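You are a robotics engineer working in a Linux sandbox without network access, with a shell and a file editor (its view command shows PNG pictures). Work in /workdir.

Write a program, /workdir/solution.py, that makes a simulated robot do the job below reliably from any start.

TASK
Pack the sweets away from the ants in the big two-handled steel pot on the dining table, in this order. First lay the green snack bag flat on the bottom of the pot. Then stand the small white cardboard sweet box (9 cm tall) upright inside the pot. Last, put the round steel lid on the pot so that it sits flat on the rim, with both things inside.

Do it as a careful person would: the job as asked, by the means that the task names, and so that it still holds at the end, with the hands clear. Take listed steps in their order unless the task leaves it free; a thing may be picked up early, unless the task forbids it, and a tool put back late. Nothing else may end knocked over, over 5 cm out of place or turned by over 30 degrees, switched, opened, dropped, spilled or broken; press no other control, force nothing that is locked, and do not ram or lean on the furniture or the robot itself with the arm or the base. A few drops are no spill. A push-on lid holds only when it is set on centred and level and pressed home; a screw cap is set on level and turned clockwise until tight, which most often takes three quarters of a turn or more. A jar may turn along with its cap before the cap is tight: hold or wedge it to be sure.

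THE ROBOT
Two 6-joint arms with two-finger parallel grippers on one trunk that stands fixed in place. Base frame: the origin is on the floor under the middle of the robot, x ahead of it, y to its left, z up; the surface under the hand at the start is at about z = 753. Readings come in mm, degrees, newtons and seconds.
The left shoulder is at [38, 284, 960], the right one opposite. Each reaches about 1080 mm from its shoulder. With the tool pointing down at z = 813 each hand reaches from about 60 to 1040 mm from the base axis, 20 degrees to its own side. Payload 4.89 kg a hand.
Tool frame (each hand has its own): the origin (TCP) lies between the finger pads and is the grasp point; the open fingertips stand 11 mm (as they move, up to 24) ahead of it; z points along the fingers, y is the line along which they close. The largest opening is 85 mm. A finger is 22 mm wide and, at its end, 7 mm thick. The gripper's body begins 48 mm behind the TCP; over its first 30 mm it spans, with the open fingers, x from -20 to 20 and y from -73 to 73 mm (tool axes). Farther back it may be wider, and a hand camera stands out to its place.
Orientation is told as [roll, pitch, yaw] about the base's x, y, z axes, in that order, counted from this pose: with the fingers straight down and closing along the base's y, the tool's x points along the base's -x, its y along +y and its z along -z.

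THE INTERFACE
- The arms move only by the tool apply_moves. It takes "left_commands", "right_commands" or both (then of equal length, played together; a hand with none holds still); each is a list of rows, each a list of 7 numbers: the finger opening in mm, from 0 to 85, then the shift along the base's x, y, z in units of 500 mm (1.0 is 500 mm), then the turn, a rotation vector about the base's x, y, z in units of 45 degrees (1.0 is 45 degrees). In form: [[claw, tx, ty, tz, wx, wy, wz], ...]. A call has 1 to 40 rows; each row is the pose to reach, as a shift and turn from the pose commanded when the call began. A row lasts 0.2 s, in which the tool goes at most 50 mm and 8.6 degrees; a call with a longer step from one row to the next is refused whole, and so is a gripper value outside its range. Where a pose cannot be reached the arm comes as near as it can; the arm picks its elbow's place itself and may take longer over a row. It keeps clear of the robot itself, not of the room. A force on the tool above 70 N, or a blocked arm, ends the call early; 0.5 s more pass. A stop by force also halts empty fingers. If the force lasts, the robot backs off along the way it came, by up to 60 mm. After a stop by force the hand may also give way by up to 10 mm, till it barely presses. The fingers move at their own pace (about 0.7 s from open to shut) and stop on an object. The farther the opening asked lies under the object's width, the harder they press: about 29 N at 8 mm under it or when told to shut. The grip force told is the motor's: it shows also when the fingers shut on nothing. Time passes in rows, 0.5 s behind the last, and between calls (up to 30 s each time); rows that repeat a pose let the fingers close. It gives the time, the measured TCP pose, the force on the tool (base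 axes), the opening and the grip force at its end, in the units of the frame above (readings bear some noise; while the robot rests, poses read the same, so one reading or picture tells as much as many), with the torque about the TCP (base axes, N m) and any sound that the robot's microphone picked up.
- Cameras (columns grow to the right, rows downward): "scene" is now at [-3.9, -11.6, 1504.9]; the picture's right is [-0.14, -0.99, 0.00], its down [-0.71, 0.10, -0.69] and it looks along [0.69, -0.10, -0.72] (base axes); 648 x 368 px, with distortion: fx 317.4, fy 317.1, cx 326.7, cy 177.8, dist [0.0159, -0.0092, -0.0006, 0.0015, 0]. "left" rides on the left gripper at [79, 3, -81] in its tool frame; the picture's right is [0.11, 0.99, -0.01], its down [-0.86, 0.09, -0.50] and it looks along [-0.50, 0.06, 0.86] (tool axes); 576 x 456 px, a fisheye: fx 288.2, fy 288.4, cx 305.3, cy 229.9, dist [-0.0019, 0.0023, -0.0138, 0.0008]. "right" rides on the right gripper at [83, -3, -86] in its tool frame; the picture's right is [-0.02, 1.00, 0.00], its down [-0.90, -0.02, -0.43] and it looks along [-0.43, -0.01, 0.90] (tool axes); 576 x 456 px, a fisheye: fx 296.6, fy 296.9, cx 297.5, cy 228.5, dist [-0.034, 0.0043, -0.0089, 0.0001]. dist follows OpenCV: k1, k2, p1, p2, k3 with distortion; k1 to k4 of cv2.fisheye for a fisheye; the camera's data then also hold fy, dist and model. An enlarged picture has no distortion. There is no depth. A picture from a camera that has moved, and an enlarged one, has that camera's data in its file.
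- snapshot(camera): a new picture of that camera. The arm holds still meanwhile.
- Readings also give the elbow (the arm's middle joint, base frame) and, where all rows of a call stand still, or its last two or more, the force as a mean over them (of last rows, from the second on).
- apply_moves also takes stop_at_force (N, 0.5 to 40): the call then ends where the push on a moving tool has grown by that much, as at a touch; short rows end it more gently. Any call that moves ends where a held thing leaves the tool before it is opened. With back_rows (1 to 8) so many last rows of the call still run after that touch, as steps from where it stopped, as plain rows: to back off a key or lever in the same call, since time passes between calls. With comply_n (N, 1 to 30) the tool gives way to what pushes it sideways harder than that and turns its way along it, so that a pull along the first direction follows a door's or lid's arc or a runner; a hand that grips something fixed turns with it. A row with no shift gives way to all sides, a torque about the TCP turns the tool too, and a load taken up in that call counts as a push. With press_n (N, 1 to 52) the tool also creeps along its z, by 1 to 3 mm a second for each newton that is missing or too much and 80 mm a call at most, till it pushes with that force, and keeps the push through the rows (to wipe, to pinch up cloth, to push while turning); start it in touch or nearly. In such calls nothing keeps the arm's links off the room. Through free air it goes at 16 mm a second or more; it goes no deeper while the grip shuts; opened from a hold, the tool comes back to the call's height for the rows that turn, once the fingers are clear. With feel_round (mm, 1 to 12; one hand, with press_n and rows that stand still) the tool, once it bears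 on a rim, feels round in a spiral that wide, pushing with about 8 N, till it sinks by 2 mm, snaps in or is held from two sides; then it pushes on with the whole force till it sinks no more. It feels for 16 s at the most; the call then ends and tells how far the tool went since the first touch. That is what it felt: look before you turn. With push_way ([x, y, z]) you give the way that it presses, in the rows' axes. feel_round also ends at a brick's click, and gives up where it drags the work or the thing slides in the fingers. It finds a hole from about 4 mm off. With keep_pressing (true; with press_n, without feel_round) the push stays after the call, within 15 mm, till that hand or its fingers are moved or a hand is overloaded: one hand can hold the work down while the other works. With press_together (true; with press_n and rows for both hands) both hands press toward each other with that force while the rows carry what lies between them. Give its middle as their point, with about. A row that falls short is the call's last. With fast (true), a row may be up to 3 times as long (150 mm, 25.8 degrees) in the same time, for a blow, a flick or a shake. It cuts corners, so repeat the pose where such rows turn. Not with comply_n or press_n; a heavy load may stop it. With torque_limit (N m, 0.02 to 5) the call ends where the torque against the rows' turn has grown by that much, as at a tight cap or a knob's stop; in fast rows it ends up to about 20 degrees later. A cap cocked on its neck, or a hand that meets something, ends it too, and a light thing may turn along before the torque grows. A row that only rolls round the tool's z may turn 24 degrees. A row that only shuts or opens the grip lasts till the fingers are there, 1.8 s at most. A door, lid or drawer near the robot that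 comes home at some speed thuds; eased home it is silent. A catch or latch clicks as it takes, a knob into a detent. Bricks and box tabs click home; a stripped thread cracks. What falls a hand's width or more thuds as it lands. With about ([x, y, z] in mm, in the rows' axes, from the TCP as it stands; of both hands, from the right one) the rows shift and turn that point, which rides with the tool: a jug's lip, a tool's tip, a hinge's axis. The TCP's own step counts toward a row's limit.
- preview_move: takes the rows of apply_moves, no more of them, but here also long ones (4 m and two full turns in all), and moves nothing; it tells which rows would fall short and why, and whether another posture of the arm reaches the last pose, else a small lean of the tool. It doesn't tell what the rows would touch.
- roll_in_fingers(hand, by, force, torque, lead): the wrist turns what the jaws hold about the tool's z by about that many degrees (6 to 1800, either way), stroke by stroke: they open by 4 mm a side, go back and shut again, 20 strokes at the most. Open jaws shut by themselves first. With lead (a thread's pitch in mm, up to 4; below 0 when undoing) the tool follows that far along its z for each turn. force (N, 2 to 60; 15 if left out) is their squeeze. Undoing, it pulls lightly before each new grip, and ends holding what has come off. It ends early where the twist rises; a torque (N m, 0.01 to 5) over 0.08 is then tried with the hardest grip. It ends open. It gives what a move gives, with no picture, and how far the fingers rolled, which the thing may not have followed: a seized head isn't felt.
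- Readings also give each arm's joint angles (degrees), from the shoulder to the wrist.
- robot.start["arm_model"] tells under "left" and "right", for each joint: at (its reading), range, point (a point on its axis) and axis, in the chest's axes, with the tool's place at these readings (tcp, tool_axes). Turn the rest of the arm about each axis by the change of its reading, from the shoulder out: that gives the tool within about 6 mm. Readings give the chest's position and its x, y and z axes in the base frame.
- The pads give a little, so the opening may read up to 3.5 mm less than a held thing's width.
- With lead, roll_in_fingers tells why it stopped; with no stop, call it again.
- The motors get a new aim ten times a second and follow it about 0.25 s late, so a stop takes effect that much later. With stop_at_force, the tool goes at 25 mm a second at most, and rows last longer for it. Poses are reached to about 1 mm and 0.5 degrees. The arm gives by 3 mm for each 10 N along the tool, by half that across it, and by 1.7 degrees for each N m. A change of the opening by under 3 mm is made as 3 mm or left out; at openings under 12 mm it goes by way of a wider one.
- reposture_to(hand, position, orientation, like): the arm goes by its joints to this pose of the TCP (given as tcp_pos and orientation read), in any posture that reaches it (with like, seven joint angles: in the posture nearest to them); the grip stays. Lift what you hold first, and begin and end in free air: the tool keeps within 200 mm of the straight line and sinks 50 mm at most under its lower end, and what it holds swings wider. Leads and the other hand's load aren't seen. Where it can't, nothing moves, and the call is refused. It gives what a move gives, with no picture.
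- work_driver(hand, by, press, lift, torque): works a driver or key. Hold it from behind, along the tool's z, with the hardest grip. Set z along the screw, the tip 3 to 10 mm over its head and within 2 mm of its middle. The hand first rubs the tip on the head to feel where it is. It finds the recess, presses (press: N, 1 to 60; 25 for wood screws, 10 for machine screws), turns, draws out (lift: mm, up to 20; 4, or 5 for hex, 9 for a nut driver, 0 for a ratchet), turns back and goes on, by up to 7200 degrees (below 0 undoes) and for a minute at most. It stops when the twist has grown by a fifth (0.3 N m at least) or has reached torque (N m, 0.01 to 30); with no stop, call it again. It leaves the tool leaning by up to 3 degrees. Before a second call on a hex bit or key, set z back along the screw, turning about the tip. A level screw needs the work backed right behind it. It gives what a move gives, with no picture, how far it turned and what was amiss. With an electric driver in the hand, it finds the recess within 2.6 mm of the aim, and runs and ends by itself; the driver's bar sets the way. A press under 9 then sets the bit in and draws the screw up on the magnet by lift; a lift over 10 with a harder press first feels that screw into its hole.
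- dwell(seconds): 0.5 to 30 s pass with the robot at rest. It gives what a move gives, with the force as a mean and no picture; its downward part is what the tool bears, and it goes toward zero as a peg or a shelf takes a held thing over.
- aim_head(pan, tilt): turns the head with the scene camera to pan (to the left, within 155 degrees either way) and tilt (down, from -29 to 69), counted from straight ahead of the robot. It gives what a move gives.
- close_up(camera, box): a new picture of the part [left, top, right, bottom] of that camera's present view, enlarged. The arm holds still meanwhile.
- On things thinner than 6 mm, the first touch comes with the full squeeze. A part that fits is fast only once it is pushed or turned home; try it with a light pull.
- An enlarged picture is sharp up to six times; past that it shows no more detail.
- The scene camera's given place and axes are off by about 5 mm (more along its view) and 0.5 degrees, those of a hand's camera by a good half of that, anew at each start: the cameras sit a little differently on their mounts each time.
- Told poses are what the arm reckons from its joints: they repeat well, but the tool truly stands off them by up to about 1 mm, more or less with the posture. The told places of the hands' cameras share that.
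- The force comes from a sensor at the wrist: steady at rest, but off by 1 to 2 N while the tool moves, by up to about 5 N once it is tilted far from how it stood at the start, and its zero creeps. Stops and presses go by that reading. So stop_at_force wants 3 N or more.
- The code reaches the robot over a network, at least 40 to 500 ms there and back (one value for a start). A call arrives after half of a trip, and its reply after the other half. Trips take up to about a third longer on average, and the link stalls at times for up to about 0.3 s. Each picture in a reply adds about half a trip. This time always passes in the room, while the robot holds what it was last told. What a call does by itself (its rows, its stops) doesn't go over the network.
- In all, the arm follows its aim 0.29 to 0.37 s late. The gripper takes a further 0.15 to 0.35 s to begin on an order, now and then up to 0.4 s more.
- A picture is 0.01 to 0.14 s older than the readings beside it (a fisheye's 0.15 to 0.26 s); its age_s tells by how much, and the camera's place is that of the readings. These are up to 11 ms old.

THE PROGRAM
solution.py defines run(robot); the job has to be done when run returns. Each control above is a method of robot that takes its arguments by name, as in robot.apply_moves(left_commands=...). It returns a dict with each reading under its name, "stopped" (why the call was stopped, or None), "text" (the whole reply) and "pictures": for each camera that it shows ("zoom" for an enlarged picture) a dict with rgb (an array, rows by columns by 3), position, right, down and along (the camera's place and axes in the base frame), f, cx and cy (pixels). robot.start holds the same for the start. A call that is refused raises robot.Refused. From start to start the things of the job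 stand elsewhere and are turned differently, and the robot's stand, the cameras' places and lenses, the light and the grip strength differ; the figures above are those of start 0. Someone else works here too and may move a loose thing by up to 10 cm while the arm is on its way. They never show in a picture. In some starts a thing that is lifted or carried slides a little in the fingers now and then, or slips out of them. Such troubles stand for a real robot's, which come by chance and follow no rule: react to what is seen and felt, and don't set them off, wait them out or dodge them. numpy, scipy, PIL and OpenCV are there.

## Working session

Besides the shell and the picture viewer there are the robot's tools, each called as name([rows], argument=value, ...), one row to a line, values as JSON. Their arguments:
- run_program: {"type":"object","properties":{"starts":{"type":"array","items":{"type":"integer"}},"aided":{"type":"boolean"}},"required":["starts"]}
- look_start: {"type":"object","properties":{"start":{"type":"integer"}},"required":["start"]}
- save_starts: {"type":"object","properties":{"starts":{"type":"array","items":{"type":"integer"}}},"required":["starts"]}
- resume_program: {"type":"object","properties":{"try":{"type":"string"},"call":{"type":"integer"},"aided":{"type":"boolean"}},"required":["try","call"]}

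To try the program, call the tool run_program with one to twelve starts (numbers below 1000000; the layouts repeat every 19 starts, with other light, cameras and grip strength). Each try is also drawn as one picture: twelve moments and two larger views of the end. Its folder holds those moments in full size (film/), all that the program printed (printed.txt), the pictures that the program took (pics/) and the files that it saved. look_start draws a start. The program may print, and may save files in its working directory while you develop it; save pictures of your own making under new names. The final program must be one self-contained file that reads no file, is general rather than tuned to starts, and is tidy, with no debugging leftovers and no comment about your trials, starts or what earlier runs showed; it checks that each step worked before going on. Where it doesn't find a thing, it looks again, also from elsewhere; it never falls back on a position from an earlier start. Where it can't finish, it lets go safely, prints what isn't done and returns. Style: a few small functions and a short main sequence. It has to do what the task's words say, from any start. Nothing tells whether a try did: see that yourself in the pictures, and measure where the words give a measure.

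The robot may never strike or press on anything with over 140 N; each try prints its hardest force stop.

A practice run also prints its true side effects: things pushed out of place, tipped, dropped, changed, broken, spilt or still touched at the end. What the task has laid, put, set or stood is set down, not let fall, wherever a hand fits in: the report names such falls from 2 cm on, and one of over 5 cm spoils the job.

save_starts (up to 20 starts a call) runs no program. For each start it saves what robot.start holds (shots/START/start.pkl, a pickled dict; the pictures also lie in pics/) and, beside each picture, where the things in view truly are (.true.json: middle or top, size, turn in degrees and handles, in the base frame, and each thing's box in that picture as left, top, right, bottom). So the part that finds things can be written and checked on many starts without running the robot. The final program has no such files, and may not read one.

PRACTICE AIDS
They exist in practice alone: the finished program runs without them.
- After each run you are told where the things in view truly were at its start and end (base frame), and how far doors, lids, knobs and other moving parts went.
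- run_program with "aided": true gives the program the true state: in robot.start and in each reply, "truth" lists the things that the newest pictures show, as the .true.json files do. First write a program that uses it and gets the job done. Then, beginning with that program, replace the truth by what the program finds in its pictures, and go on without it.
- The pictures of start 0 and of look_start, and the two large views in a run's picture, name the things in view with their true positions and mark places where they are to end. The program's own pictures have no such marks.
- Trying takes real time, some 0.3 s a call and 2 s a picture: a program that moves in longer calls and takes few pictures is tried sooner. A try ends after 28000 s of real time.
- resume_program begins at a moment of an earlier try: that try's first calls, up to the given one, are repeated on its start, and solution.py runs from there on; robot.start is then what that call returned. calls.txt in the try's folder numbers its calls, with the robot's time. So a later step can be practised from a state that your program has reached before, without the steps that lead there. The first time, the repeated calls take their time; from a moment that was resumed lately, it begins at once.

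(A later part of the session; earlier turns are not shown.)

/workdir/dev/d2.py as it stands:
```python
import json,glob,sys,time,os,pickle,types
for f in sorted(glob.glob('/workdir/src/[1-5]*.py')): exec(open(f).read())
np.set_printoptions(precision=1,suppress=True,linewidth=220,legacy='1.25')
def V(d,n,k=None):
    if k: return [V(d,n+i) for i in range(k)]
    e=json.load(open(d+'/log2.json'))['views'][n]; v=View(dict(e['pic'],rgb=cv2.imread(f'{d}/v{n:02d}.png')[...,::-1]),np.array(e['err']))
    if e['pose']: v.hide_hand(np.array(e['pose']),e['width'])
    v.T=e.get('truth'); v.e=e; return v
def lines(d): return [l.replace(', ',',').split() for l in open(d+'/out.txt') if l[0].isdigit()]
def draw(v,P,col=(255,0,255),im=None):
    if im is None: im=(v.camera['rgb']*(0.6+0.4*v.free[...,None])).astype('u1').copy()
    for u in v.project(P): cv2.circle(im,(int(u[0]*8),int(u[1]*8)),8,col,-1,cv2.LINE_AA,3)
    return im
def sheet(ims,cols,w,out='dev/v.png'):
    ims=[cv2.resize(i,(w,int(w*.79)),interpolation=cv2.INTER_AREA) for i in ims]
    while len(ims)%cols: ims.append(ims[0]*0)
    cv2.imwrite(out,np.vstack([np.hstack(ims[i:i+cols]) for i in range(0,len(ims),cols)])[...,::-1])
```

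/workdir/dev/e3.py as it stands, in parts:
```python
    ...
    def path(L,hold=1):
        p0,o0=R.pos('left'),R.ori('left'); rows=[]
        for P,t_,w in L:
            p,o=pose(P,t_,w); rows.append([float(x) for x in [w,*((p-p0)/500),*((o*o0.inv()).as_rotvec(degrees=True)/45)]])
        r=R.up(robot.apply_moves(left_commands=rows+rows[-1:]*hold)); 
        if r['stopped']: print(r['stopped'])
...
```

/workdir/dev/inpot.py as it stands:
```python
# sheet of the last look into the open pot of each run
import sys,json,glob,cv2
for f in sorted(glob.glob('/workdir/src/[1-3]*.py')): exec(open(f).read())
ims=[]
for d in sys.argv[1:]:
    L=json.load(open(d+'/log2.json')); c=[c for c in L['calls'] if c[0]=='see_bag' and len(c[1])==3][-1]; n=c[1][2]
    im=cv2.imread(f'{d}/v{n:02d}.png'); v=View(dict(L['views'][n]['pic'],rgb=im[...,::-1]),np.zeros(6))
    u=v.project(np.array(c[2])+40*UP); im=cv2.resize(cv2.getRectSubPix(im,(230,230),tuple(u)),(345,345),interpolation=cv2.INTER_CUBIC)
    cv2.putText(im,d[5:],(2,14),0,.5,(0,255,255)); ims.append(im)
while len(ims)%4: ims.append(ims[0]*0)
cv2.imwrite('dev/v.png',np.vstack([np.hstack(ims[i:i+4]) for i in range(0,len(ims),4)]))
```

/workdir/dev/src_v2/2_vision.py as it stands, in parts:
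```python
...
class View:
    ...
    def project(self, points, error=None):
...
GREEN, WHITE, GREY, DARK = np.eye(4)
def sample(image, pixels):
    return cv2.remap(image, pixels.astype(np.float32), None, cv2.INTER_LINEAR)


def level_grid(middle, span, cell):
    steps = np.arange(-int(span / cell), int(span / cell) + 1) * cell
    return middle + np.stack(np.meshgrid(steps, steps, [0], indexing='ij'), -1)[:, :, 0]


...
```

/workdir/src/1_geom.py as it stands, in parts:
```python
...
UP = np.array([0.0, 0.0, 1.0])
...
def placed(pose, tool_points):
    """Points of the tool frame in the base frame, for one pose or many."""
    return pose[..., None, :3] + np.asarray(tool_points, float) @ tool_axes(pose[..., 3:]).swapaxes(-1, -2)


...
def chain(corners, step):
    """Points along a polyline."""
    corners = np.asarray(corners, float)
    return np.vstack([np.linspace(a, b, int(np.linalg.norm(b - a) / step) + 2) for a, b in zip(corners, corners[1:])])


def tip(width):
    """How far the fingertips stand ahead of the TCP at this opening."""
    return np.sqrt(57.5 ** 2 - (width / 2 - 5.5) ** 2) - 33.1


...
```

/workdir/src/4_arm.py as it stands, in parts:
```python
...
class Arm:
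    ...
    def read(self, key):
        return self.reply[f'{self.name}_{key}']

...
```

```bash
cd /workdir && cut -c1-230 runs/022_start55/out.txt | head -50; echo; cut -c1-200 runs/022_start51/out.txt | grep -v "see_pot" | head -60
```

```text
6 see_lid v0+1 [538.5, 55.1, 753.0, 117.4, -0.0, 0.0] m1.13 0.96 0.83 
26 cal [544.6, 58.0, 752.5, 118.6, 0.0, -0.0] 0.99 [0.4, -0.6, -3.1, -0.3, 0.5, -0.4]
26 see_lid v0+1 [538.8, 55.1, 752.5, 117.4, -0.0, 0.0] m1.13 0.96 0.83 
48 cal [544.4, 57.7, 751.9, 120.3, -0.0, 0.0] 0.98 [1.0, -2.3, 3.8, -0.4, 0.5, -0.1]
48 see_pot v0+1 [789.6, -90.0, 902.2, 116.2] m1.00 0.8 
61 see_pot v9+3 [802.4, -85.6, 902.3, 118.7] m1.21 0.98 | T [802.0, -86.0, 827.0] yaw 102.0 tilt 0
61 see_pot v0+1 [789.7, -90.0, 902.2, 116.2] m1.00 0.8 
61 see_bag v9+3 None m0.53 0.22 | T [476.0, -202.0, 766.0] top 27 z [16, 16, 16, 15]
61 see_bag v0+1 [467.0, -200.3, 768.7, 90.2, -0.4, 2.5, -0.0, 0.7, 2.4, -0.0, 0.5, -2.6, 0.0, -0.8, -2.3, 0.0] m2.16 0.95 
73 see_bag v12+4 [476.3, -202.0, 768.7, 90.2, 1.5, 3.4, -3.4, -1.2, 2.8, -3.3, -1.0, -3.1, 0.2, 0.7, -3.2, -1.3] m2.13 0.91 | T [476.0, -202.0, 766.0] top 27 z [16, 16, 16, 15]
73 plan bag 68.1 right [476, -114, 785, -52, 0, 0] [476, -133, 752] [0, 1, 0] 1
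78 unmoved bag_outline v16 True 0.92 [1.4, 0.9]
84 STOP right left [-0.7, -0.0, 11.0] [0.3, -0.5, 1.9] 
86 STOP right left [-0.7, 1.1, 10.6] [0.3, -0.7, 2.2] 
87 unmoved bag_outline v17 True 0.91 [2.7, -3.4]
FORCE bag_high
100 grip 25.0 25.3 0.1
Trouble: forced drop.
103 see_pot v18+1 [789.5, -90.1, 902.2, 116.2] m1.00 0.81 
116 see_pot v19+3 [802.0, -85.9, 902.3, 118.6] m1.21 0.98 | T [802.0, -86.0, 827.0] yaw 102.0 tilt 0
116 see_pot v18+1 [789.4, -90.0, 902.2, 116.2] m1.01 0.81 
116 see_bag v19+3 None m0.54 0.24 | T [489.0, -170.0, 766.0] top 29 z [11, 21, 9, 1]
116 see_bag v18+1 [478.9, -170.6, 768.7, 78.2, -5.0, 1.9, -0.0, 2.3, 5.8, -0.1, 4.4, -3.7, 0.1, -1.8, -4.0, 0.1] m1.93 0.92 
128 see_bag v22+4 [488.0, -174.3, 768.6, 79.9, -6.0, 1.0, -4.5, 3.5, 5.2, -6.8, 5.4, -3.3, 1.1, -2.9, -3.0, 0.9] m1.91 0.8 | T [489.0, -170.0, 766.0] top 29 z [11, 21, 9, 1]
128 plan bag 39.6 right [473, -255, 785, 52, 0, -9] [476, -237, 752] [0, -1, 0] -1
134 unmoved bag_outline v26 True 0.82 [-1.2, -2.0]
140 STOP right left [0.9, -0.4, 10.9] [-1.0, 0.4, -0.5] 
141 STOP right left [0.8, -0.6, 10.8] [-0.4, 0.5, 0.5] 
142 unmoved bag_outline v27 True 0.85 [3.1, 5.6]
Trouble: the bag is not in the fingers.
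162 see_pot v29+1 [789.7, -90.0, 902.2, 116.2] m1.00 0.82 
175 see_pot v30+3 [802.2, -85.5, 902.2, 118.7] m1.21 0.98 | T [802.0, -86.0, 827.0] yaw 102.0 tilt 0
175 see_pot v29+1 [789.7, -90.0, 902.2, 116.2] m1.00 0.82 
175 see_bag v30+3 None m0.54 0.21 | T [150.0, -450.0, 17.0] top -719 z [-740, -720, -725, -727]
175 see_bag v29+1 None m0.85 0.78 
181 see_bag v33+1 None m1.06 0.78 
181 see_bag v34+1 None m0.78 0.6 
195 see_bag v35+4 None m0.39 0.45 | T [150.0, -450.0, 17.0] top -719 z [-740, -720, -725, -727]
205 see_bag v39+4 None m0.64 0.39 | T [150.0, -450.0, 17.0] top -719 z [-740, -720, -725, -727]
220 see_bag v43+4 None m0.69 0.24 | T [150.0, -450.0, 17.0] top -719 z [-740, -720, -725, -727]
236 see_bag v47+4 None m0.79 0.71 | T [150.0, -450.0, 17.0] top -719 z [-740, -720, -725, -727]
248 see_bag v51+4 None m0.51 0.29 | T [150.0, -450.0, 17.0] top -719 z [-740, -720, -725, -727]
266 see_bag v55+4 None m0.70 0.3 | T [150.0, -450.0, 17.0] top -719 z [-740, -720, -725, -727]
Trouble: the bag was not found.
Not done: lay the bag flat in the pot; stand the box upright in the pot; put the lid flat on the pot's rim

6 see_lid v0+1 [554.1, 30.6, 753.0, 116.9, -0.0, 0.0] m1.19 0.92 0.89 
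28 cal [556.6, 28.0, 741.9, 118.7, -0.0, -0.0] 0.99 [-0.5, 0.8, -6.4, -0.2, 0.1, -0.2]
28 see_lid v0+1 [562.2, 31.0, 741.9, 118.5, -0.0, 0.0] m1.19 0.96 0.81 
52 cal [556.8, 27.6, 743.6, 119.9, -0.0, 0.0] 0.98 [0.2, 0.0, -2.8, -0.0, 0.1, -0.1]
66 see_bag v9+3 None m0.52 0.11 | T [497.0, -225.0, 755.0] top 26 z [14, 15, 15, 14]
66 see_bag v0+1 [500.3, -221.3, 759.3, 92.9, 0.5, 3.2, -0.1, 0.5, 2.7, -0.0, -0.7, -3.6, 0.1, -0.3, -2.3, 0.0] m2.12 0.98 
78 see_bag v12+4 [497.5, -225.4, 759.2, 92.2, 1.5, 3.2, -3.8, -1.2, 2.5, -3.7, -0.8, -2.8, -0.4, 0.6, -2.9, -1.7] m2.13 0.93 | T [497.0, -225.0, 755.0] top 26 z [14, 15, 15, 14]
78 plan bag 68.1 right [494, -138, 776, -52, 0, 2] [495, -156, 743] [0, 1, 0] 1
84 unmoved bag_outline v16 True 0.98 [1.2, 2.1]
91 STOP right left [0.0, 0.3, 10.1] [0.2, -0.9, 1.1] 
92 STOP right left [0.0, 0.5, 10.0] [-0.2, -1.4, 1.7] 
94 unmoved bag_outline v17 True 0.9 [3.8, -4.4]
FORCE bag_low
105 grip 25.0 24.8 0.0
Trouble: forced drop.
125 see_bag v19+3 None m0.52 0.16 | T [495.0, -202.0, 754.0] top 33 z [6, 10, 9, 6]
125 see_bag v18+1 [497.7, -197.1, 759.3, 106.8, -4.4, -1.3, 0.1, 0.7, 6.3, -0.1, 4.3, -3.2, -0.0, -0.6, -1.7, 0.0] m1.91 0.95 
137 see_bag v22+4 [495.9, -205.4, 759.2, 107.9, -1.5, -0.6, 3.2, 2.9, 5.5, -8.2, 3.8, -6.7, -7.4, -5.3, 1.7, 6.7] m1.95 0.81 | T [495.0, -202.0, 754.0] top 33 z [6, 10, 9, 6]
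137 plan bag 40.6 right [470, -126, 776, -52, 0, 16] [476, -144, 743] [0, 1, 0] 1
143 unmoved bag_outline v26 True 0.92 [0.3, 1.5]
149 STOP right left [-0.8, 0.2, 10.0] [-0.2, -0.7, 1.8] 
151 STOP right left [-0.7, 0.5, 10.0] [0.2, -0.6, 2.8] 
152 unmoved bag_outline v27 True 0.87 [0.2, 1.7]
Trouble: the bag is not in the fingers.
186 see_bag v30+3 None m0.52 0.16 | T [496.0, -209.0, 754.0] top 33 z [6, 10, 9, 6]
186 see_bag v29+1 [498.5, -204.1, 759.3, 105.1, -4.2, -1.1, 0.1, 0.9, 6.0, -0.1, 4.2, -3.2, -0.0, -0.8, -1.7, 0.0] m1.85 0.96 
199 see_bag v33+4 [496.8, -212.5, 759.2, 106.5, -2.4, -0.7, 2.8, 3.1, 5.9, -8.5, 3.4, -6.5, -7.6, -4.2, 1.3, 6.4] m1.89 0.8 | T [496.0, -209.0, 754.0] top 33 z [6, 10, 9, 6]
199 plan bag 42.3 right [473, -133, 776, -52, 0, 16] [478, -151, 743] [0, 1, 0] 1
204 unmoved bag_outline v37 True 0.9 [-0.2, 2.1]
211 STOP right left [0.1, -0.3, 9.9] [-0.8, -1.2, 2.2] 
212 STOP right left [-0.0, 0.1, 9.6] [-0.8, -1.3, 2.8] 
214 unmoved bag_outline v38 True 0.78 [0.6, 1.4]
Trouble: the bag is not in the fingers.
248 see_bag v41+3 None m0.53 0.17 | T [498.0, -216.0, 754.0] top 33 z [6, 10, 9, 6]
248 see_bag v40+1 [500.6, -211.3, 759.3, 105.1, -4.1, -1.1, 0.1, 0.6, 6.1, -0.1, 4.1, -3.3, -0.0, -0.7, -1.8, 0.0] m1.86 0.93 
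260 see_bag v44+4 [498.7, -220.0, 759.2, 106.4, -2.2, -0.7, 2.1, 2.8, 5.7, -8.6, 3.4, -6.2, -7.3, -4.2, 1.1, 5.9] m1.89 0.8 | T [498.0, -216.0, 754.0] top 33 z [6, 10, 9, 6]
260 plan bag 41.9 right [475, -140, 776, 52, 0, 195] [480, -158, 743] [0, 1, 0] -1
269 unmoved bag_outline v48 True 0.87 [-0.5, 6.5]
276 STOP right left [-0.1, 0.1, 9.8] [-0.8, -0.4, 1.1] 
278 STOP right left [-0.1, 0.2, 9.8] [0.0, -0.6, 1.6] 
279 unmoved bag_outline v49 True 0.84 [1.5, 2.2]
Trouble: the bag is not in the fingers.
322 see_bag v52+3 None m0.51 0.18 | T [499.0, -223.0, 754.0] top 33 z [6, 10, 9, 6]
322 see_bag v51+1 [502.4, -218.0, 759.3, 103.9, -3.8, -1.3, 0.1, 0.3, 6.4, -0.1, 4.3, -3.7, 0.0, -0.8, -1.5, 0.0] m1.85 0.93 
334 see_bag v55+4 [500.4, -226.6, 759.2, 105.4, -1.4, -0.5, 2.7, 2.7, 5.4, -8.7, 3.4, -6.6, -7.5, -4.9, 1.7, 6.5] m1.90 0.79 | T [499.0, -223.0, 754.0] top 33 z [6, 10, 9, 6]
334 plan bag 43.0 right [478, -146, 776, 52, 0, 193] [483, -164, 743] [0, 1, 0] -1
344 unmoved bag_outline v59 True 0.98 [-0.3, 8.2]
350 STOP right left [0.2, 0.4, 10.2] [-0.4, -0.8, 1.5] 
352 STOP right left [0.2, 0.6, 10.2] [-0.1, -0.8, 1.4] 
353 unmoved bag_outline v60 True 0.84 [1.8, 2.9]
Trouble: the bag is not in the fingers.
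396 see_bag v63+3 None m0.54 0.16 | T [501.0, -230.0, 754.0] top 33 z [6, 10, 9, 6]
396 see_bag v62+1 [504.2, -224.7, 759.3, 103.3, -3.6, -0.9, 0.0, 0.4, 5.7, -0.1, 4.2, -3.2, -0.0, -1.1, -1.6, 0.0] m1.88 0.93 
408 see_bag v66+4 [501.8, -232.8, 759.2, 104.4, 0.6, 0.1, 4.3, 1.7, 4.7, -8.5, 3.2, -6.7, -7.2, -5.6, 1.9, 6.8] m1.91 0.78 | T [501.0, -230.0, 754.0] top 33 z [6, 10, 9, 6]
408 plan bag 43.7 right [481, -151, 776, -52, 0, 11] [485, -170, 743] [0, 1, 0] 1
413 unmoved bag_outline v70 True 0.92 [0.9, 0.3]
420 STOP right left [-0.1, 0.2, 10.1] [-0.8, -0.9, 1.4] 
421 STOP right left [-0.1, 0.3, 10.1] [-0.1, -1.0, 1.4] 
422 unmoved bag_outline v71 True 0.88 [0.5, 0.9]
Trouble: the bag is not in the fingers.
```

```bash
cd /workdir && cat > dev/t_hold.py <<'E'
exec(open('/workdir/dev/d2.py').read())
import re
out=[]
for d in sorted(glob.glob('runs/01[3-9]*')+glob.glob('runs/02*')):
    if not os.path.exists(d+'/log2.json'): continue
    L=json.load(open(d+'/log2.json'))['views']
    for n,e in enumerate(L):
        if e['pose'] and e['width']<6:
            out.append((d,n))
print(len(out))
pickle.dump(out,open('dev/hold.pkl','wb'))
ims=[]
for d,n in out:
    v=V(d,n); pose=np.array(v.e['pose'])
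    ahead = placed(pose, list(itertools.product([0], range(-16, 17, 2), range(34, 80, 4))))
    s=(sample(v.tints, v.project(ahead)[None]) @ GREEN).mean()
    im=v.camera['rgb'].copy(); cv2.putText(im,'%s %d %.2f'%(d[5:],n,s),(5,40),0,1.2,(255,255,0),2)
    if s<0.35 or len(ims)<3: ims.append(draw(v,ahead[::5],im=im))
print(len(ims)); sheet(ims[:24],6,300)
E
python dev/t_hold.py
```

```text
53
30
```

View /workdir/dev/v.png

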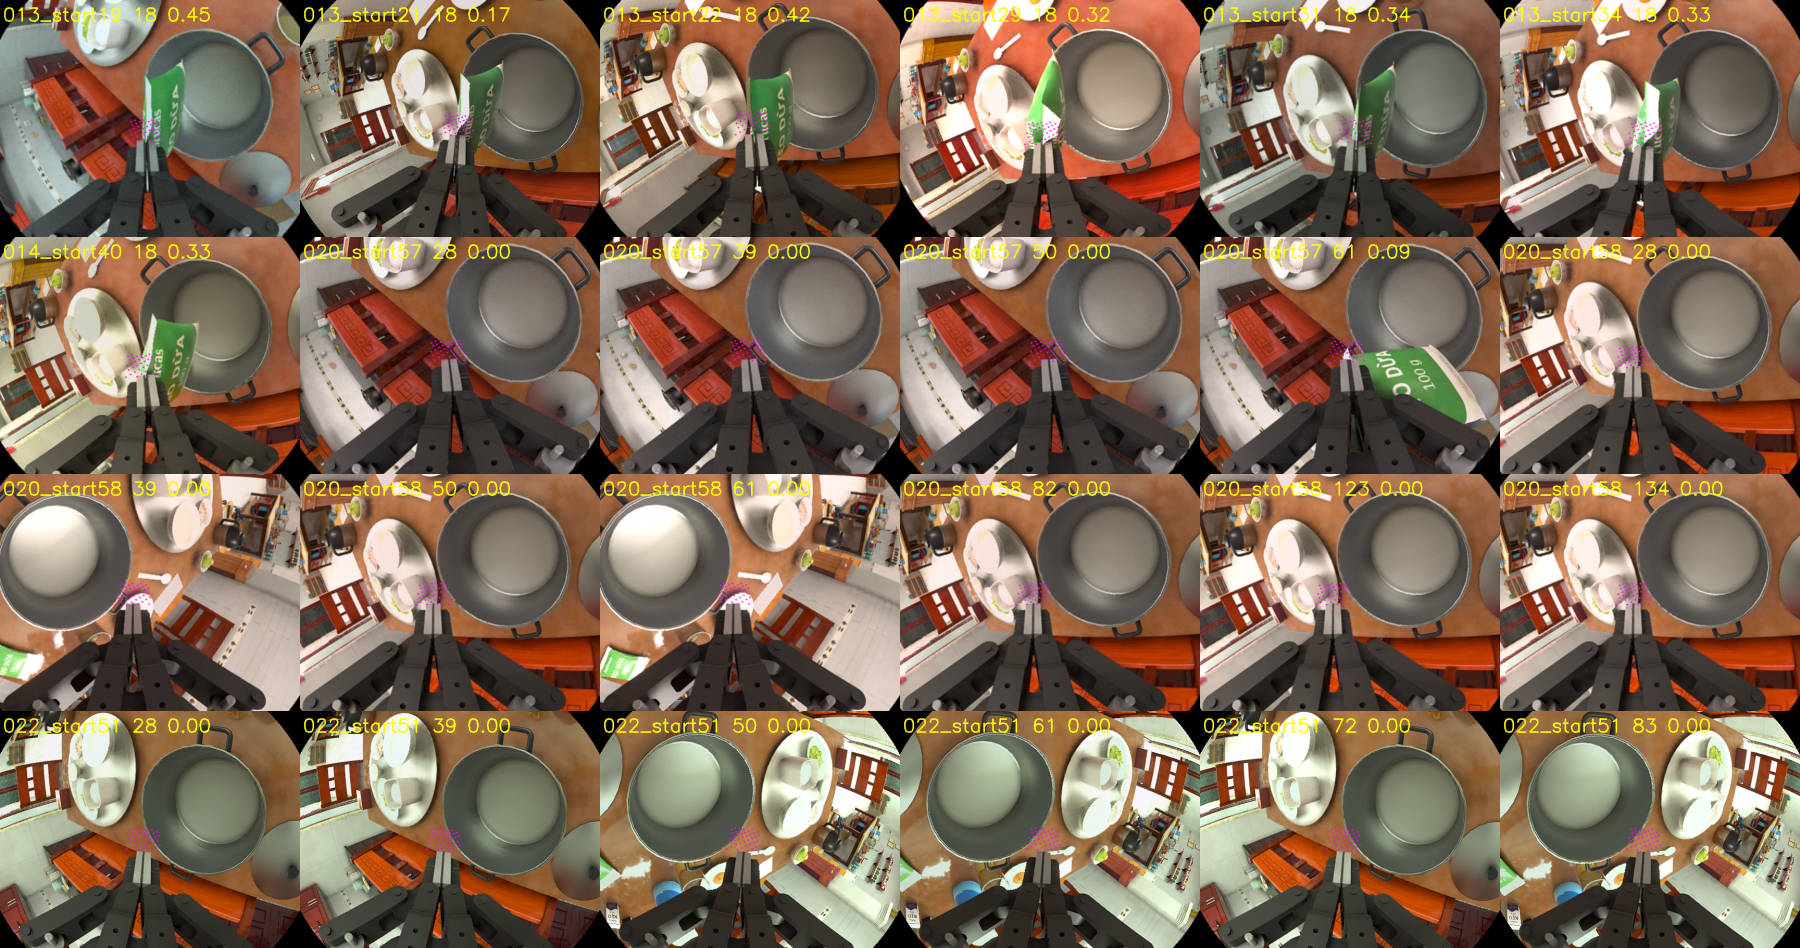

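```bash
cd /workdir && cat > dev/t_hold.py <<'E'
exec(open('/workdir/dev/d2.py').read())
out=pickle.load(open('dev/hold.pkl','rb'))
ims=[];S=[]
for d,n in out:
    v=V(d,n); pose=np.array(v.e['pose'])
    seal=placed(pose,chain([(-60,0,tip(0)),(60,0,tip(0))],4))
    hang=seal-np.arange(20,130,4)[:,None,None]*UP
    px=v.project(hang); free=sample(v.free,px)
    s=((sample(v.tints, px) @ GREEN)).mean()
    S.append((round(s,3),d[5:],n))
print(sorted(S))
E
python dev/t_hold.py
```

```text
[(0.0, '020_start57', 28), (0.0, '020_start57', 39), (0.0, '020_start57', 50), (0.0, '020_start58', 28), (0.0, '020_start58', 39), (0.0, '020_start58', 50), (0.0, '020_start58', 61), (0.0, '020_start58', 82), (0.0, '020_start58', 123), (0.0, '020_start58', 134), (0.0, '022_start58', 36), (0.002, '022_start51', 50), (0.002, '022_start51', 61), (0.002, '022_start51', 83), (0.002, '022_start51', 125), (0.003, '022_start51', 105), (0.004, '013_start32', 18), (0.008, '014_start42', 28), (0.008, '022_start51', 39), (0.008, '022_start51', 72), (0.009, '013_start35', 18), (0.009, '022_start51', 28), (0.009, '022_start51', 94), (0.009, '022_start51', 146), (0.021, '013_start29', 18), (0.021, '022_start48', 18), (0.036, '014_start43', 18), (0.039, '013_start37', 18), (0.074, '013_start34', 18), (0.105, '014_start46', 18), (0.112, '022_start58', 47), (0.137, '022_start50', 18), (0.143, '013_start31', 18), (0.156, '014_start45', 18), (0.191, '022_start57', 18), (0.207, '013_start33', 18), (0.214, '020_start57', 61), (0.22, '020_start63', 18), (0.221, '013_start21', 18), (0.269, '013_start30', 18), (0.294, '014_start39', 18), (0.294, '022_start55', 28), (0.314, '013_start22', 18), (0.317, '014_start44', 18), (0.325, '013_start19', 18), (0.329, '013_start36', 18), (0.373, '022_start61', 18), (0.403, '020_start62',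 18), (0.439, '014_start38', 18), (0.469, '014_start40', 18), (0.513, '014_start41', 18), (0.57, '020_start61', 18), (0.717, '020_start60', 18)]
```

```bash
cd /workdir && cat > dev/t6.py <<'E'
exec(open('/workdir/dev/d2.py').read())
ims=[]
for d,ns in (('runs/022_start51',(22,23,24,25,26,27)),('runs/022_start58',(22,23,24,25,26,27))):
  for n in ns:
    v=V(d,n); B=v.T['coconut candy bag']; u=v.project(np.array(B['centre'],float))
    s=170 if v.e['width']>60 else 400
    im=draw(v,np.array(B['corners']),im=v.camera['rgb'].copy())
    ims.append(cv2.resize(cv2.getRectSubPix(im,(s,int(s*.79)),tuple(u)),(480,380),interpolation=cv2.INTER_CUBIC))
sheet(ims,4,400)
E
python dev/t6.py; cut -c1-200 runs/022_start58/out.txt | grep -v "see_pot" | sed -n 10,60p
```

```text
104 STOP right left [0.5, 0.4, 10.6] [1.6, 0.7, 1.4] 
105 STOP right left [0.5, 0.5, 10.6] [1.7, 0.7, 1.9] 
106 unmoved bag_outline v17 True 0.93 [1.1, 1.9]
FORCE bag_low
118 grip 25.8 25.6 0.1
Trouble: forced drop.
139 see_bag v19+3 None m0.63 0.16 | T [507.0, -34.0, 770.0] top 27 z [16, 18, 15, 15]
139 see_bag v18+1 [511.8, -27.5, 773.3, 79.0, -0.2, 2.8, -0.0, 0.1, 2.9, -0.0, 0.4, -2.8, 0.1, -0.3, -2.8, 0.1] m2.14 0.95 
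157 see_bag v22+4 [506.5, -33.8, 773.3, 78.4, -0.6, 1.6, -1.4, 0.3, 2.0, -0.8, 1.0, -1.8, 1.4, -0.8, -1.8, -0.3] m2.10 0.91 | T [507.0, -34.0, 770.0] top 27 z [16, 18, 15, 15]
Trouble: no hand can get at the bag and bring it to the pot.
178 see_bag v27+3 None m0.63 0.16 | T [507.0, -34.0, 770.0] top 27 z [16, 18, 15, 15]
178 see_bag v26+1 [511.8, -27.5, 773.3, 79.0, -0.2, 2.8, -0.0, 0.1, 2.9, -0.1, 0.4, -2.9, 0.1, -0.3, -2.9, 0.1] m2.14 0.95 
195 see_bag v30+4 [506.3, -33.8, 773.3, 78.4, -0.6, 1.6, -1.4, 0.4, 2.0, -1.1, 1.0, -1.8, 1.3, -0.8, -1.7, -0.5] m2.09 0.9 | T [507.0, -34.0, 770.0] top 27 z [16, 18, 15, 15]
202 plan bag 69.8 left [524, 50, 790, -52, 0, -12] [520, 32, 757] [0, 1, 0] 1
207 unmoved bag_outline v34 True 0.97 [1.3, 5.0]
214 STOP left left [-0.1, 0.1, 10.5] [-0.8, -0.2, 2.1] 
215 STOP left left [0.0, 0.4, 10.2] [-1.1, -0.5, 2.5] 
216 unmoved bag_outline v35 True 0.85 [0.8, 4.6]
Trouble: the bag is not in the fingers.
252 see_bag v38+3 None m0.62 0.15 | T [504.0, -48.0, 770.0] top 27 z [16, 18, 15, 15]
252 see_bag v37+1 [508.2, -41.7, 773.3, 81.0, -0.5, 2.8, -0.0, -0.0, 3.2, -0.1, 0.6, -2.7, 0.1, -0.2, -3.3, 0.1] m2.10 0.96 
270 see_bag v41+4 [502.9, -48.0, 773.2, 80.6, -0.6, 1.9, -2.0, 0.1, 1.8, -1.9, 1.0, -1.6, 1.0, -0.7, -2.1, -1.2] m2.03 0.92 | T [504.0, -48.0, 770.0] top 27 z [16, 18, 15, 15]
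276 plan bag 69.9 left [517, 37, 790, -52, 0, -9] [514, 18, 757] [0, 1, 0] 1
281 unmoved bag_outline v45 True 0.92 [1.1, 4.5]
288 STOP left left [-0.1, 0.0, 10.8] [-0.5, -0.1, 1.3] 
289 STOP left left [-0.1, 0.1, 10.8] [-0.8, -0.1, 1.7] 
290 unmoved bag_outline v46 True 0.91 [0.5, 4.6]
306 unmoved near_rim v48 True 0.81 [-0.2, 0.5]
325 grip 32 32.3 0.1
346 see_bag v50+3 [845.8, 99.1, 778.3, 184.7, -2.6, 0.2, 1.8, 1.4, 2.7, -0.5, 0.2, -1.6, -0.5, 1.0, -1.3, 0.0] m2.04 0.84 | T [846.0, 99.0, 775.0] top 32 z [19, 26, 21, 23]
346 see_box v50+3 None m0.94 0.35 0.54 m0.83 0.37 0.39 m1.16 0.43 0.3 | T [508.0, -229.0, 798.0] yaw 106.0 tilt 0
346 see_box v49+1 [512.0, -222.5, 800.1, 109.3, 46.6, 27.9, 85.0, 0.0, 0.0] m1.30 0.93 0.43 m0.93 0.58 0.38 m1.23 0.57 0.49 
366 see_box v53+4 [506.6, -229.0, 798.7, 106.9, 46.5, 26.9, 83.9, 0.4, 0.0] m1.29 0.95 0.62 m0.72 0.29 0.31 m0.61 0.29 0.28 | T [508.0, -229.0, 798.0] yaw 106.0 tilt 0
Traceback (most recent call last):
  File "solution.py", line 986, in run
    try: _run(_R(robot))
         ~~~~^^^^^^^^^^^
  File "solution.py", line 908, in run
    steps_left(job)[0](job)
    ~~~~~~~~~~~~~~~~~~^^^^^
  File "solution.py", line 853, in stand_box
    arm, width, grasp, spot = job.choose('box', box_plans(job, box, obstacles))
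                              ~~~~~~~~~~^^^^^^^^^^^^^^^^^^^^^^^^^^^^^^^^^^^^^^^
  File "solution.py", line 966, in _ch
    plans=list(plans); r=_bp(self,name,plans); print(_t(),'plan',name,round(max(p[0] for p in plans),1),r[0].name,*[np.round(x).astype(int).tolist() for x in r[1:]]); return r
                         ~~~^^^^^^^^^^^^^^^^^
  File "solution.py", line 684, in choose
    self.tried.append((name, tool_axes(best[2][3:])))
                                       ~~~~~~~^^^^
IndexError: invalid index to scalar variable.
Traceback (most recent call last):
  File "/workdir/dev/t6.py", line 6, in <module>
    s=170 if v.e['width']>60 else 400
             ~~~^^^^^^^^^
KeyError: 'width'
```

View /workdir/dev/v.png

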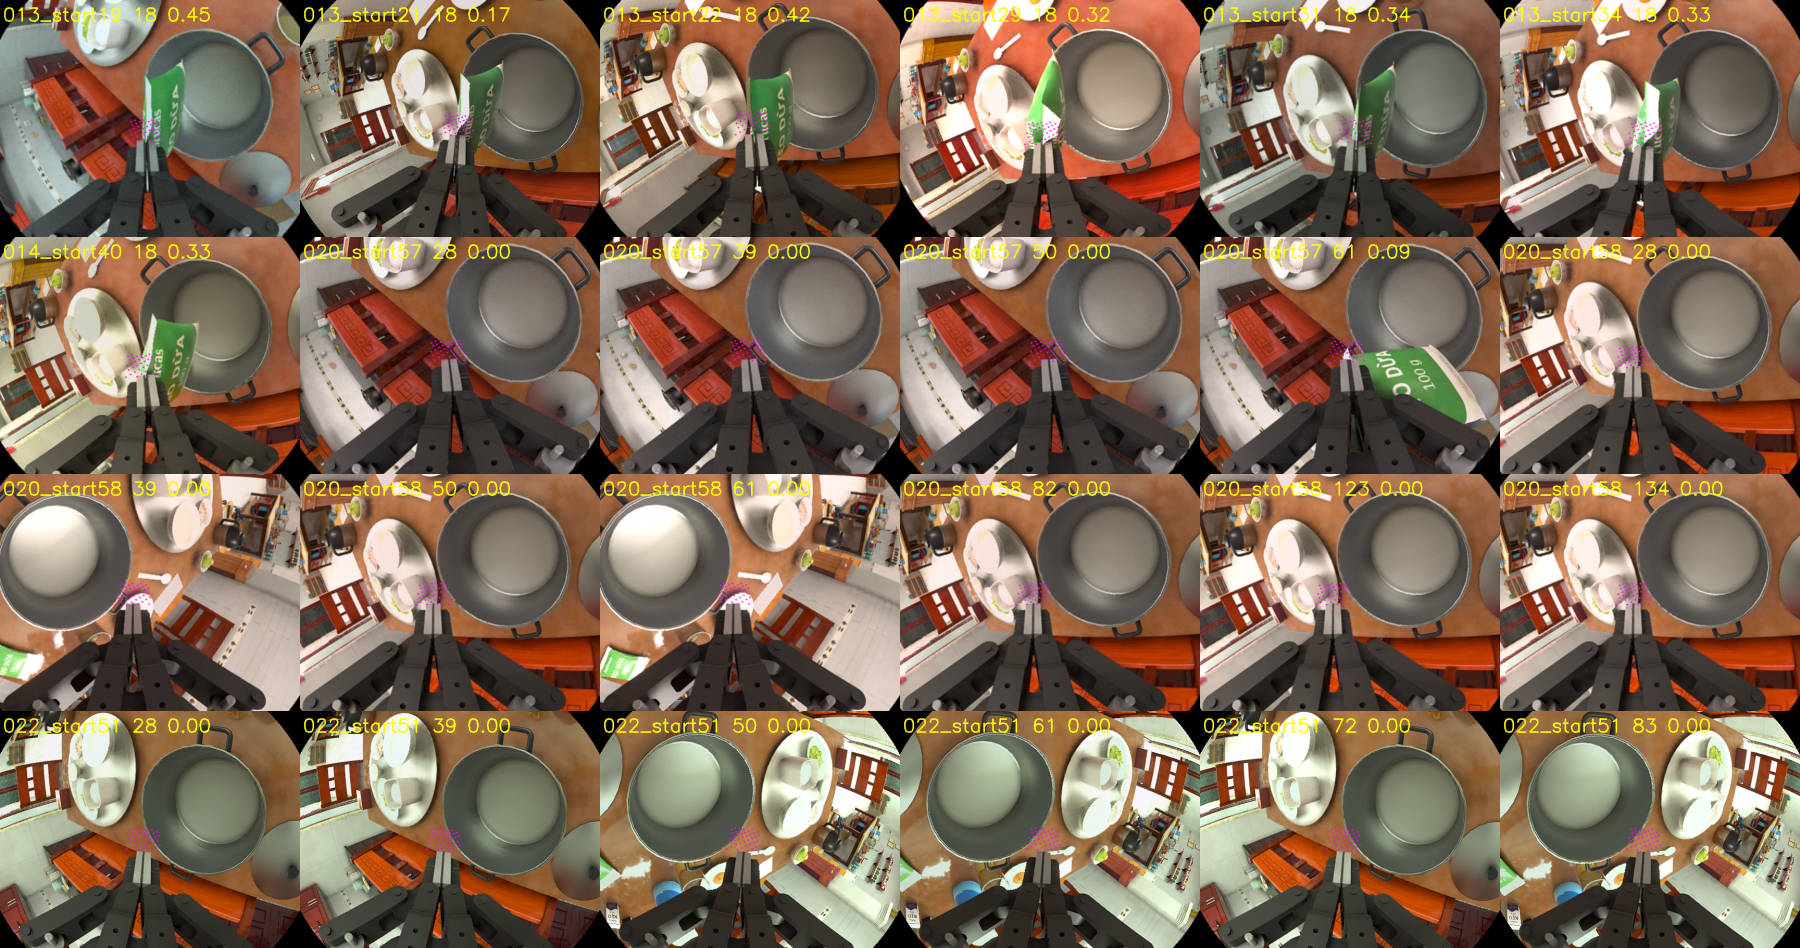

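```bash
cd /workdir && cat > dev/t_hold.py <<'E'
exec(open('/workdir/dev/d2.py').read())
out=pickle.load(open('dev/hold.pkl','rb'))
ims=[];S=[]
for d,n in out:
    v=V(d,n); pose=np.array(v.e['pose'])
    ahead = placed(pose, level_grid(np.array([10,0,65]), 50, 2))
    s=(sample(v.tints, v.project(ahead)) @ GREEN > 0.9).mean()
    S.append((round(s,3),d[5:],n))
print(sorted(S))
E
python dev/t_hold.py
cat > dev/t6.py <<'E'
exec(open('/workdir/dev/d2.py').read())
ims=[]
for d,ns in (('runs/022_start51',(22,23,24,25,26,27)),('runs/022_start58',(30,31,34,35,45,46))):
  for n in ns:
    v=V(d,n); B=v.T['coconut candy bag']; u=v.project(np.array(B['centre'],float))
    s=170 if v.e['width']>60 else 400
    im=draw(v,np.array(B['corners']),im=v.camera['rgb'].copy())
    ims.append(cv2.resize(cv2.getRectSubPix(im,(s,int(s*.79)),tuple(u)),(480,380),interpolation=cv2.INTER_CUBIC))
sheet(ims,4,400)
E
python dev/t6.py
```

```text
[(0.0, '020_start57', 28), (0.0, '020_start57', 39), (0.0, '020_start57', 50), (0.0, '020_start58', 28), (0.0, '020_start58', 39), (0.0, '020_start58', 50), (0.0, '020_start58', 61), (0.0, '020_start58', 82), (0.0, '020_start58', 123), (0.0, '020_start58', 134), (0.0, '022_start51', 28), (0.0, '022_start51', 39), (0.0, '022_start51', 50), (0.0, '022_start51', 61), (0.0, '022_start51', 72), (0.0, '022_start51', 83), (0.0, '022_start51', 94), (0.0, '022_start51', 105), (0.0, '022_start51', 125), (0.0, '022_start51', 146), (0.0, '022_start58', 36), (0.06, '022_start48', 18), (0.074, '020_start57', 61), (0.075, '014_start42', 28), (0.087, '013_start35', 18), (0.091, '013_start34', 18), (0.106, '013_start37', 18), (0.11, '022_start55', 28), (0.113, '013_start32', 18), (0.122, '013_start29', 18), (0.128, '014_start43', 18), (0.152, '022_start50', 18), (0.154, '013_start31',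 18), (0.156, '013_start21', 18), (0.161, '022_start58', 47), (0.184, '014_start46', 18), (0.184, '022_start57', 18), (0.216, '013_start30', 18), (0.216, '020_start63', 18), (0.219, '014_start40', 18), (0.227, '014_start45', 18), (0.24, '013_start36', 18), (0.246, '013_start22', 18), (0.253, '014_start41', 18), (0.254, '022_start61', 18), (0.26, '013_start19', 18), (0.261, '014_start39', 18), (0.278, '020_start62', 18), (0.284, '013_start33', 18), (0.3, '014_start38', 18), (0.321, '014_start44', 18), (0.335, '020_start61', 18), (0.488, '020_start60', 18)]
```

View /workdir/dev/v.png

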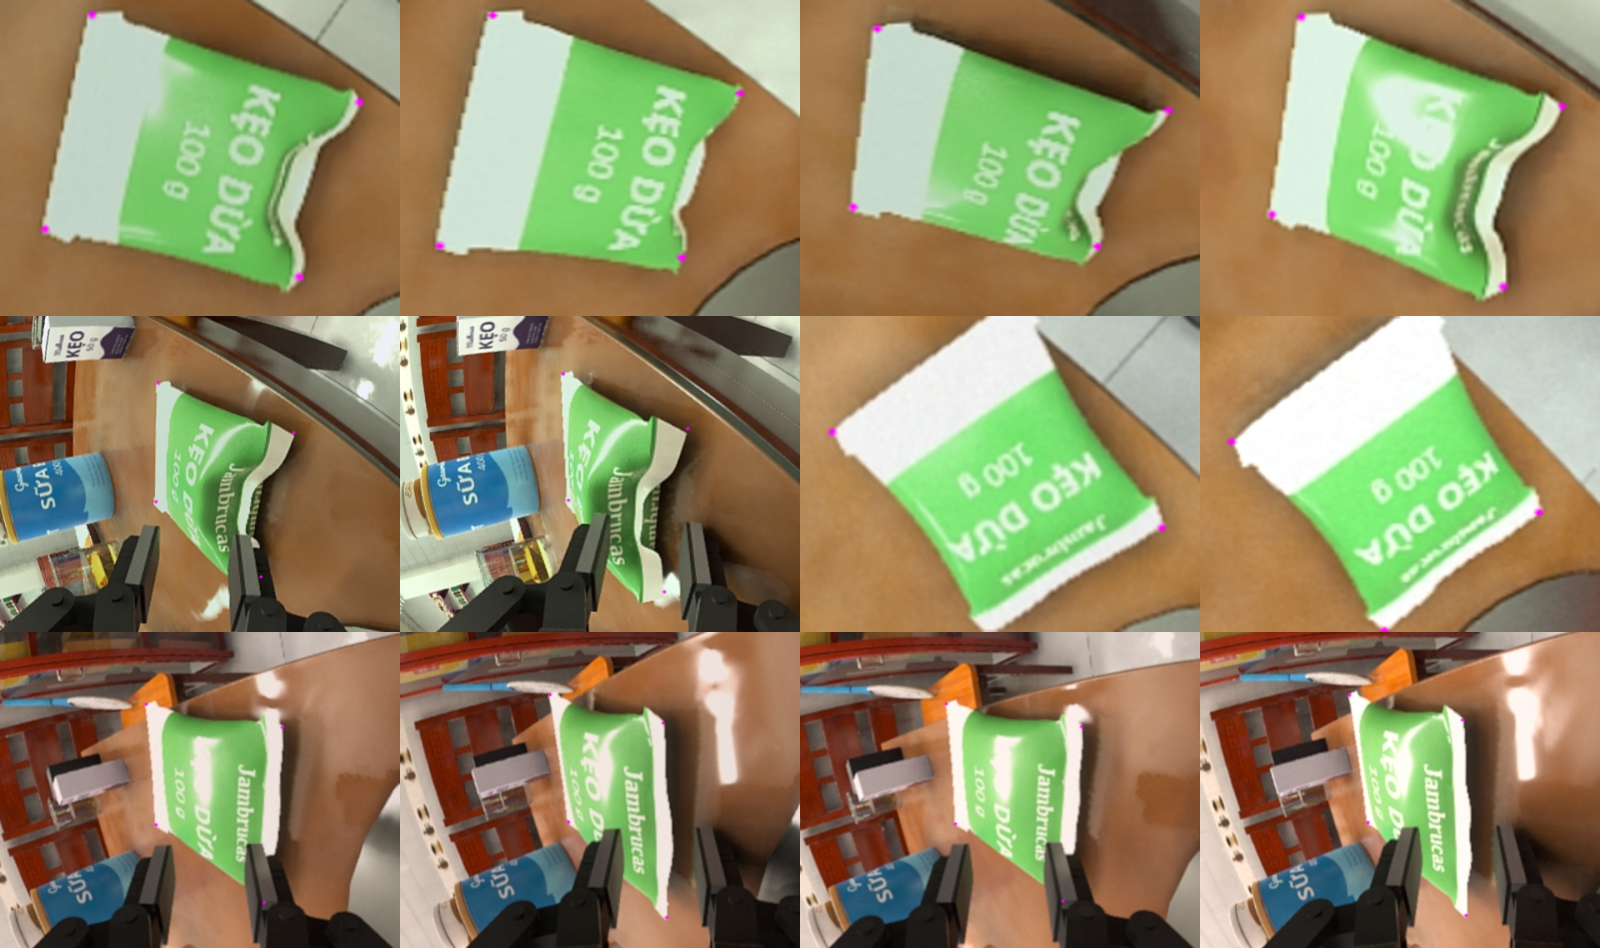

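```bash
cd /workdir && python dev/inpot.py runs/022_start{48,50,57,58,61} runs/020_start{60,61,62,63} runs/014_start{38,39,40}; for d in runs/022_start{48,50,57,58,61} runs/020_start{60,61,62,63} runs/014* runs/013*; do echo $d $(grep -h "see_bag.*+3.*| T" $d/out.txt | grep -v None | head -1 | sed 's/.*| T//'); done; cat runs/021*/out.txt; cat runs/016*/out.txt | cut -c1-150
```

```text
runs/022_start48 [883.0, 16.0, 763.0] top 50 z [26, 25, 14, 10]
runs/022_start50 [807.0, 31.0, 764.0] top 40 z [36, 5, 19, 26]
runs/022_start57 [868.0, -11.0, 772.0] top 32 z [24, 29, 23, 23]
runs/022_start58 [846.0, 99.0, 775.0] top 32 z [19, 26, 21, 23]
runs/022_start61 [863.0, 103.0, 767.0] top 53 z [43, 16, 22, 32]
runs/020_start60 [737.0, 156.0, 786.0] top 59 z [20, 6, 44, 48]
runs/020_start61 [886.0, 119.0, 762.0] top 32 z [26, 25, 26, 29]
runs/020_start62 [901.0, -131.0, 772.0] top 39 z [38, 11, 17, 14]
runs/020_start63 [915.0, 35.0, 770.0] top 31 z [26, 20, 21, 19]
runs/014_start38 [860.0, -4.0, 774.0] top 40 z [39, 37, 30, 10]
runs/014_start39 [836.0, 96.0, 774.0] top 42 z [8, 17, 17, 8]
runs/014_start40 [851.0, 45.0, 766.0] top 39 z [30, 23, 17, 15]
runs/014_start41 [807.0, 158.0, 778.0] top 49 z [18, 11, 14, 24]
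runs/014_start42 [891.0, 125.0, 762.0] top 32 z [22, 20, 21, 20]
runs/014_start43 [904.0, -117.0, 772.0] top 42 z [26, 28, 19, 16]
runs/014_start44 [911.0, 44.0, 780.0] top 57 z [36, 20, 34, 32]
runs/014_start45 [824.0, -65.0, 775.0] top 38 z [30, 14, 4, 32]
runs/014_start46 [861.0, -24.0, 762.0] top 40 z [40, 6, 16, 5]
runs/013_start19 [873.0, 0.0, 773.0] top 34 z [22, 26, 20, 21]
runs/013_start21 [841.0, 35.0, 766.0] top 35 z [23, 34, 25, 18]
runs/013_start22 [803.0, 158.0, 775.0] top 32 z [29, 25, 8, 22]
runs/013_start29 [887.0, -11.0, 760.0] top 38 z [15, 9, 16, 33]
runs/013_start30 [834.0, -146.0, 776.0] top 37 z [22, 32, 28, 20]
runs/013_start31 [805.0, 36.0, 763.0] top 39 z [33, 24, 18, 27]
runs/013_start32 [832.0, -63.0, 760.0] top 34 z [8, 31, 7, 21]
runs/013_start33 [839.0, 136.0, 771.0] top 42 z [18, 15, 30, 37]
runs/013_start34 [867.0, 18.0, 764.0] top 32 z [21, 21, 20, 22]
runs/013_start35 [843.0, 85.0, 762.0] top 37 z [24, 18, 23, 31]
runs/013_start36 [809.0, -82.0, 770.0] top 44 z [19, 12, 14, 14]
runs/013_start37 [928.0, 170.0, 774.0] top 38 z [33, 19, 16, 15]
f43 mid [ -8.  12. -50.] far [  -8.   80. -101.] [-11.  78. -90.] => top 31 [-12.  10.  14.] [24. 10.  7. 13.]
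f36 mid [  2. -10. -52.] far [-18. -66. -96.] [ -4. -72. -82.] => top 38 [-5. 20. 17.] [29. 24. 16. 23.]
f20 mid [ -9.   3. -48.] far [ -11.  -49. -118.] [ -21.   61. -112.] => top 39 [-4.  7. 17.] [31. 13. 17. 27.]
f0 mid [ -9.   2. -54.] far [ -25.  -52. -120.] [ -25.   57. -120.] => top 28 [-18.   2.  14.] [19. 19. 17. 17.]
f12 mid [-10.   4. -55.] far [ -33.  -43. -125.] [ -20.   65. -116.] => top 39 [ 5. 19. 16.] [28. 13. 11. 27.]
f36 mid [-40.  -1.  20.] far [ 24. -48.  -8.] [19. 52. -7.] => top 37 [-2.  6. 16.] [29. 16. 15. 29.]
f14 mid [ -3.  20. -53.] far [   8.   89. -105.] [ 12.  81. -84.] => top 28 [-19.  15.  14.] [16. 23.  1. 23.]
f33 mid [-10.   2. -54.] far [ -30.  -51. -121.] [ -25.   58. -119.] => top 28 [-11.   4.  14.] [22. 17. 17. 16.]
VAR 1 force [-1.1, -0.1, 0.0] w 0.0 hang [-2.  3. 48.] short 4 top 39.0 off 9 [6. 7. 9. 8.]
VAR 3 force [1.0, 0.6, 1.1] w 0.5 hang [-6. 18. 52.] short -0 top 28.0 off 24 [20. 19. 26. 18.]
VAR 1 force [-0.3, -0.4, 1.7] w 0.9 hang [ 2. 18. 49.] short -0 top 28.0 off 19 [26. 17. 20. 27.]
VAR 2 force [0.5, 1.9, -0.2] w 0.0 hang [-3. 29. 46.] short -2 top 46.0 off 21 [46. 17. 10. 33.]
VAR 3 force [-1.3, 1.0, 1.0] w 0.3 hang [-1. 28. 50.] short -2 top 28.0 off 20 [22. 17. 17. 15.]
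VAR 1 force [1.6, 0.0, 2.6] w 0.3 hang [-0. 23. 50.] short -3 top 27.0 off 19 [17. 19. 17. 16.]
VAR 2 force [-1.7, -0.3, 0.0] w 0.4 hang [-7. 35. 46.] short -5 top 38.0 off 8 [ 6. 16. 22.  9.]
VAR 1 force [2.0, 3.9, 2.2] w 0.0 hang [12.  5. 46.] short 4 top 31.0 off 17 [29. 14. 13. 17.]
VAR 1 force [-1.8, -0.3, -2.7] w 0.0 hang [ 6. 28. 45.] short -1 top 27.0 off 21 [15. 19. 16. 16.]
VAR 2 force [-1.0, 3.9, 6.5] w 0.5 hang [-3. 20. 50.] short -1 top 32.0 off 19 [17. 16. 21. 23.]
VAR 3 force [-0.8, 2.1, -1.0] w 0.7 hang [ 8. 18. 50.] short 1 top 43.0 off 15 [31. 11. 14. 32.]
VAR 3 force [-0.7, 1.2, 1.2] w 0.3 hang [-0. 19. 53.] short -2 top 28.0 off 18 [16. 21. 16. 16.]
```

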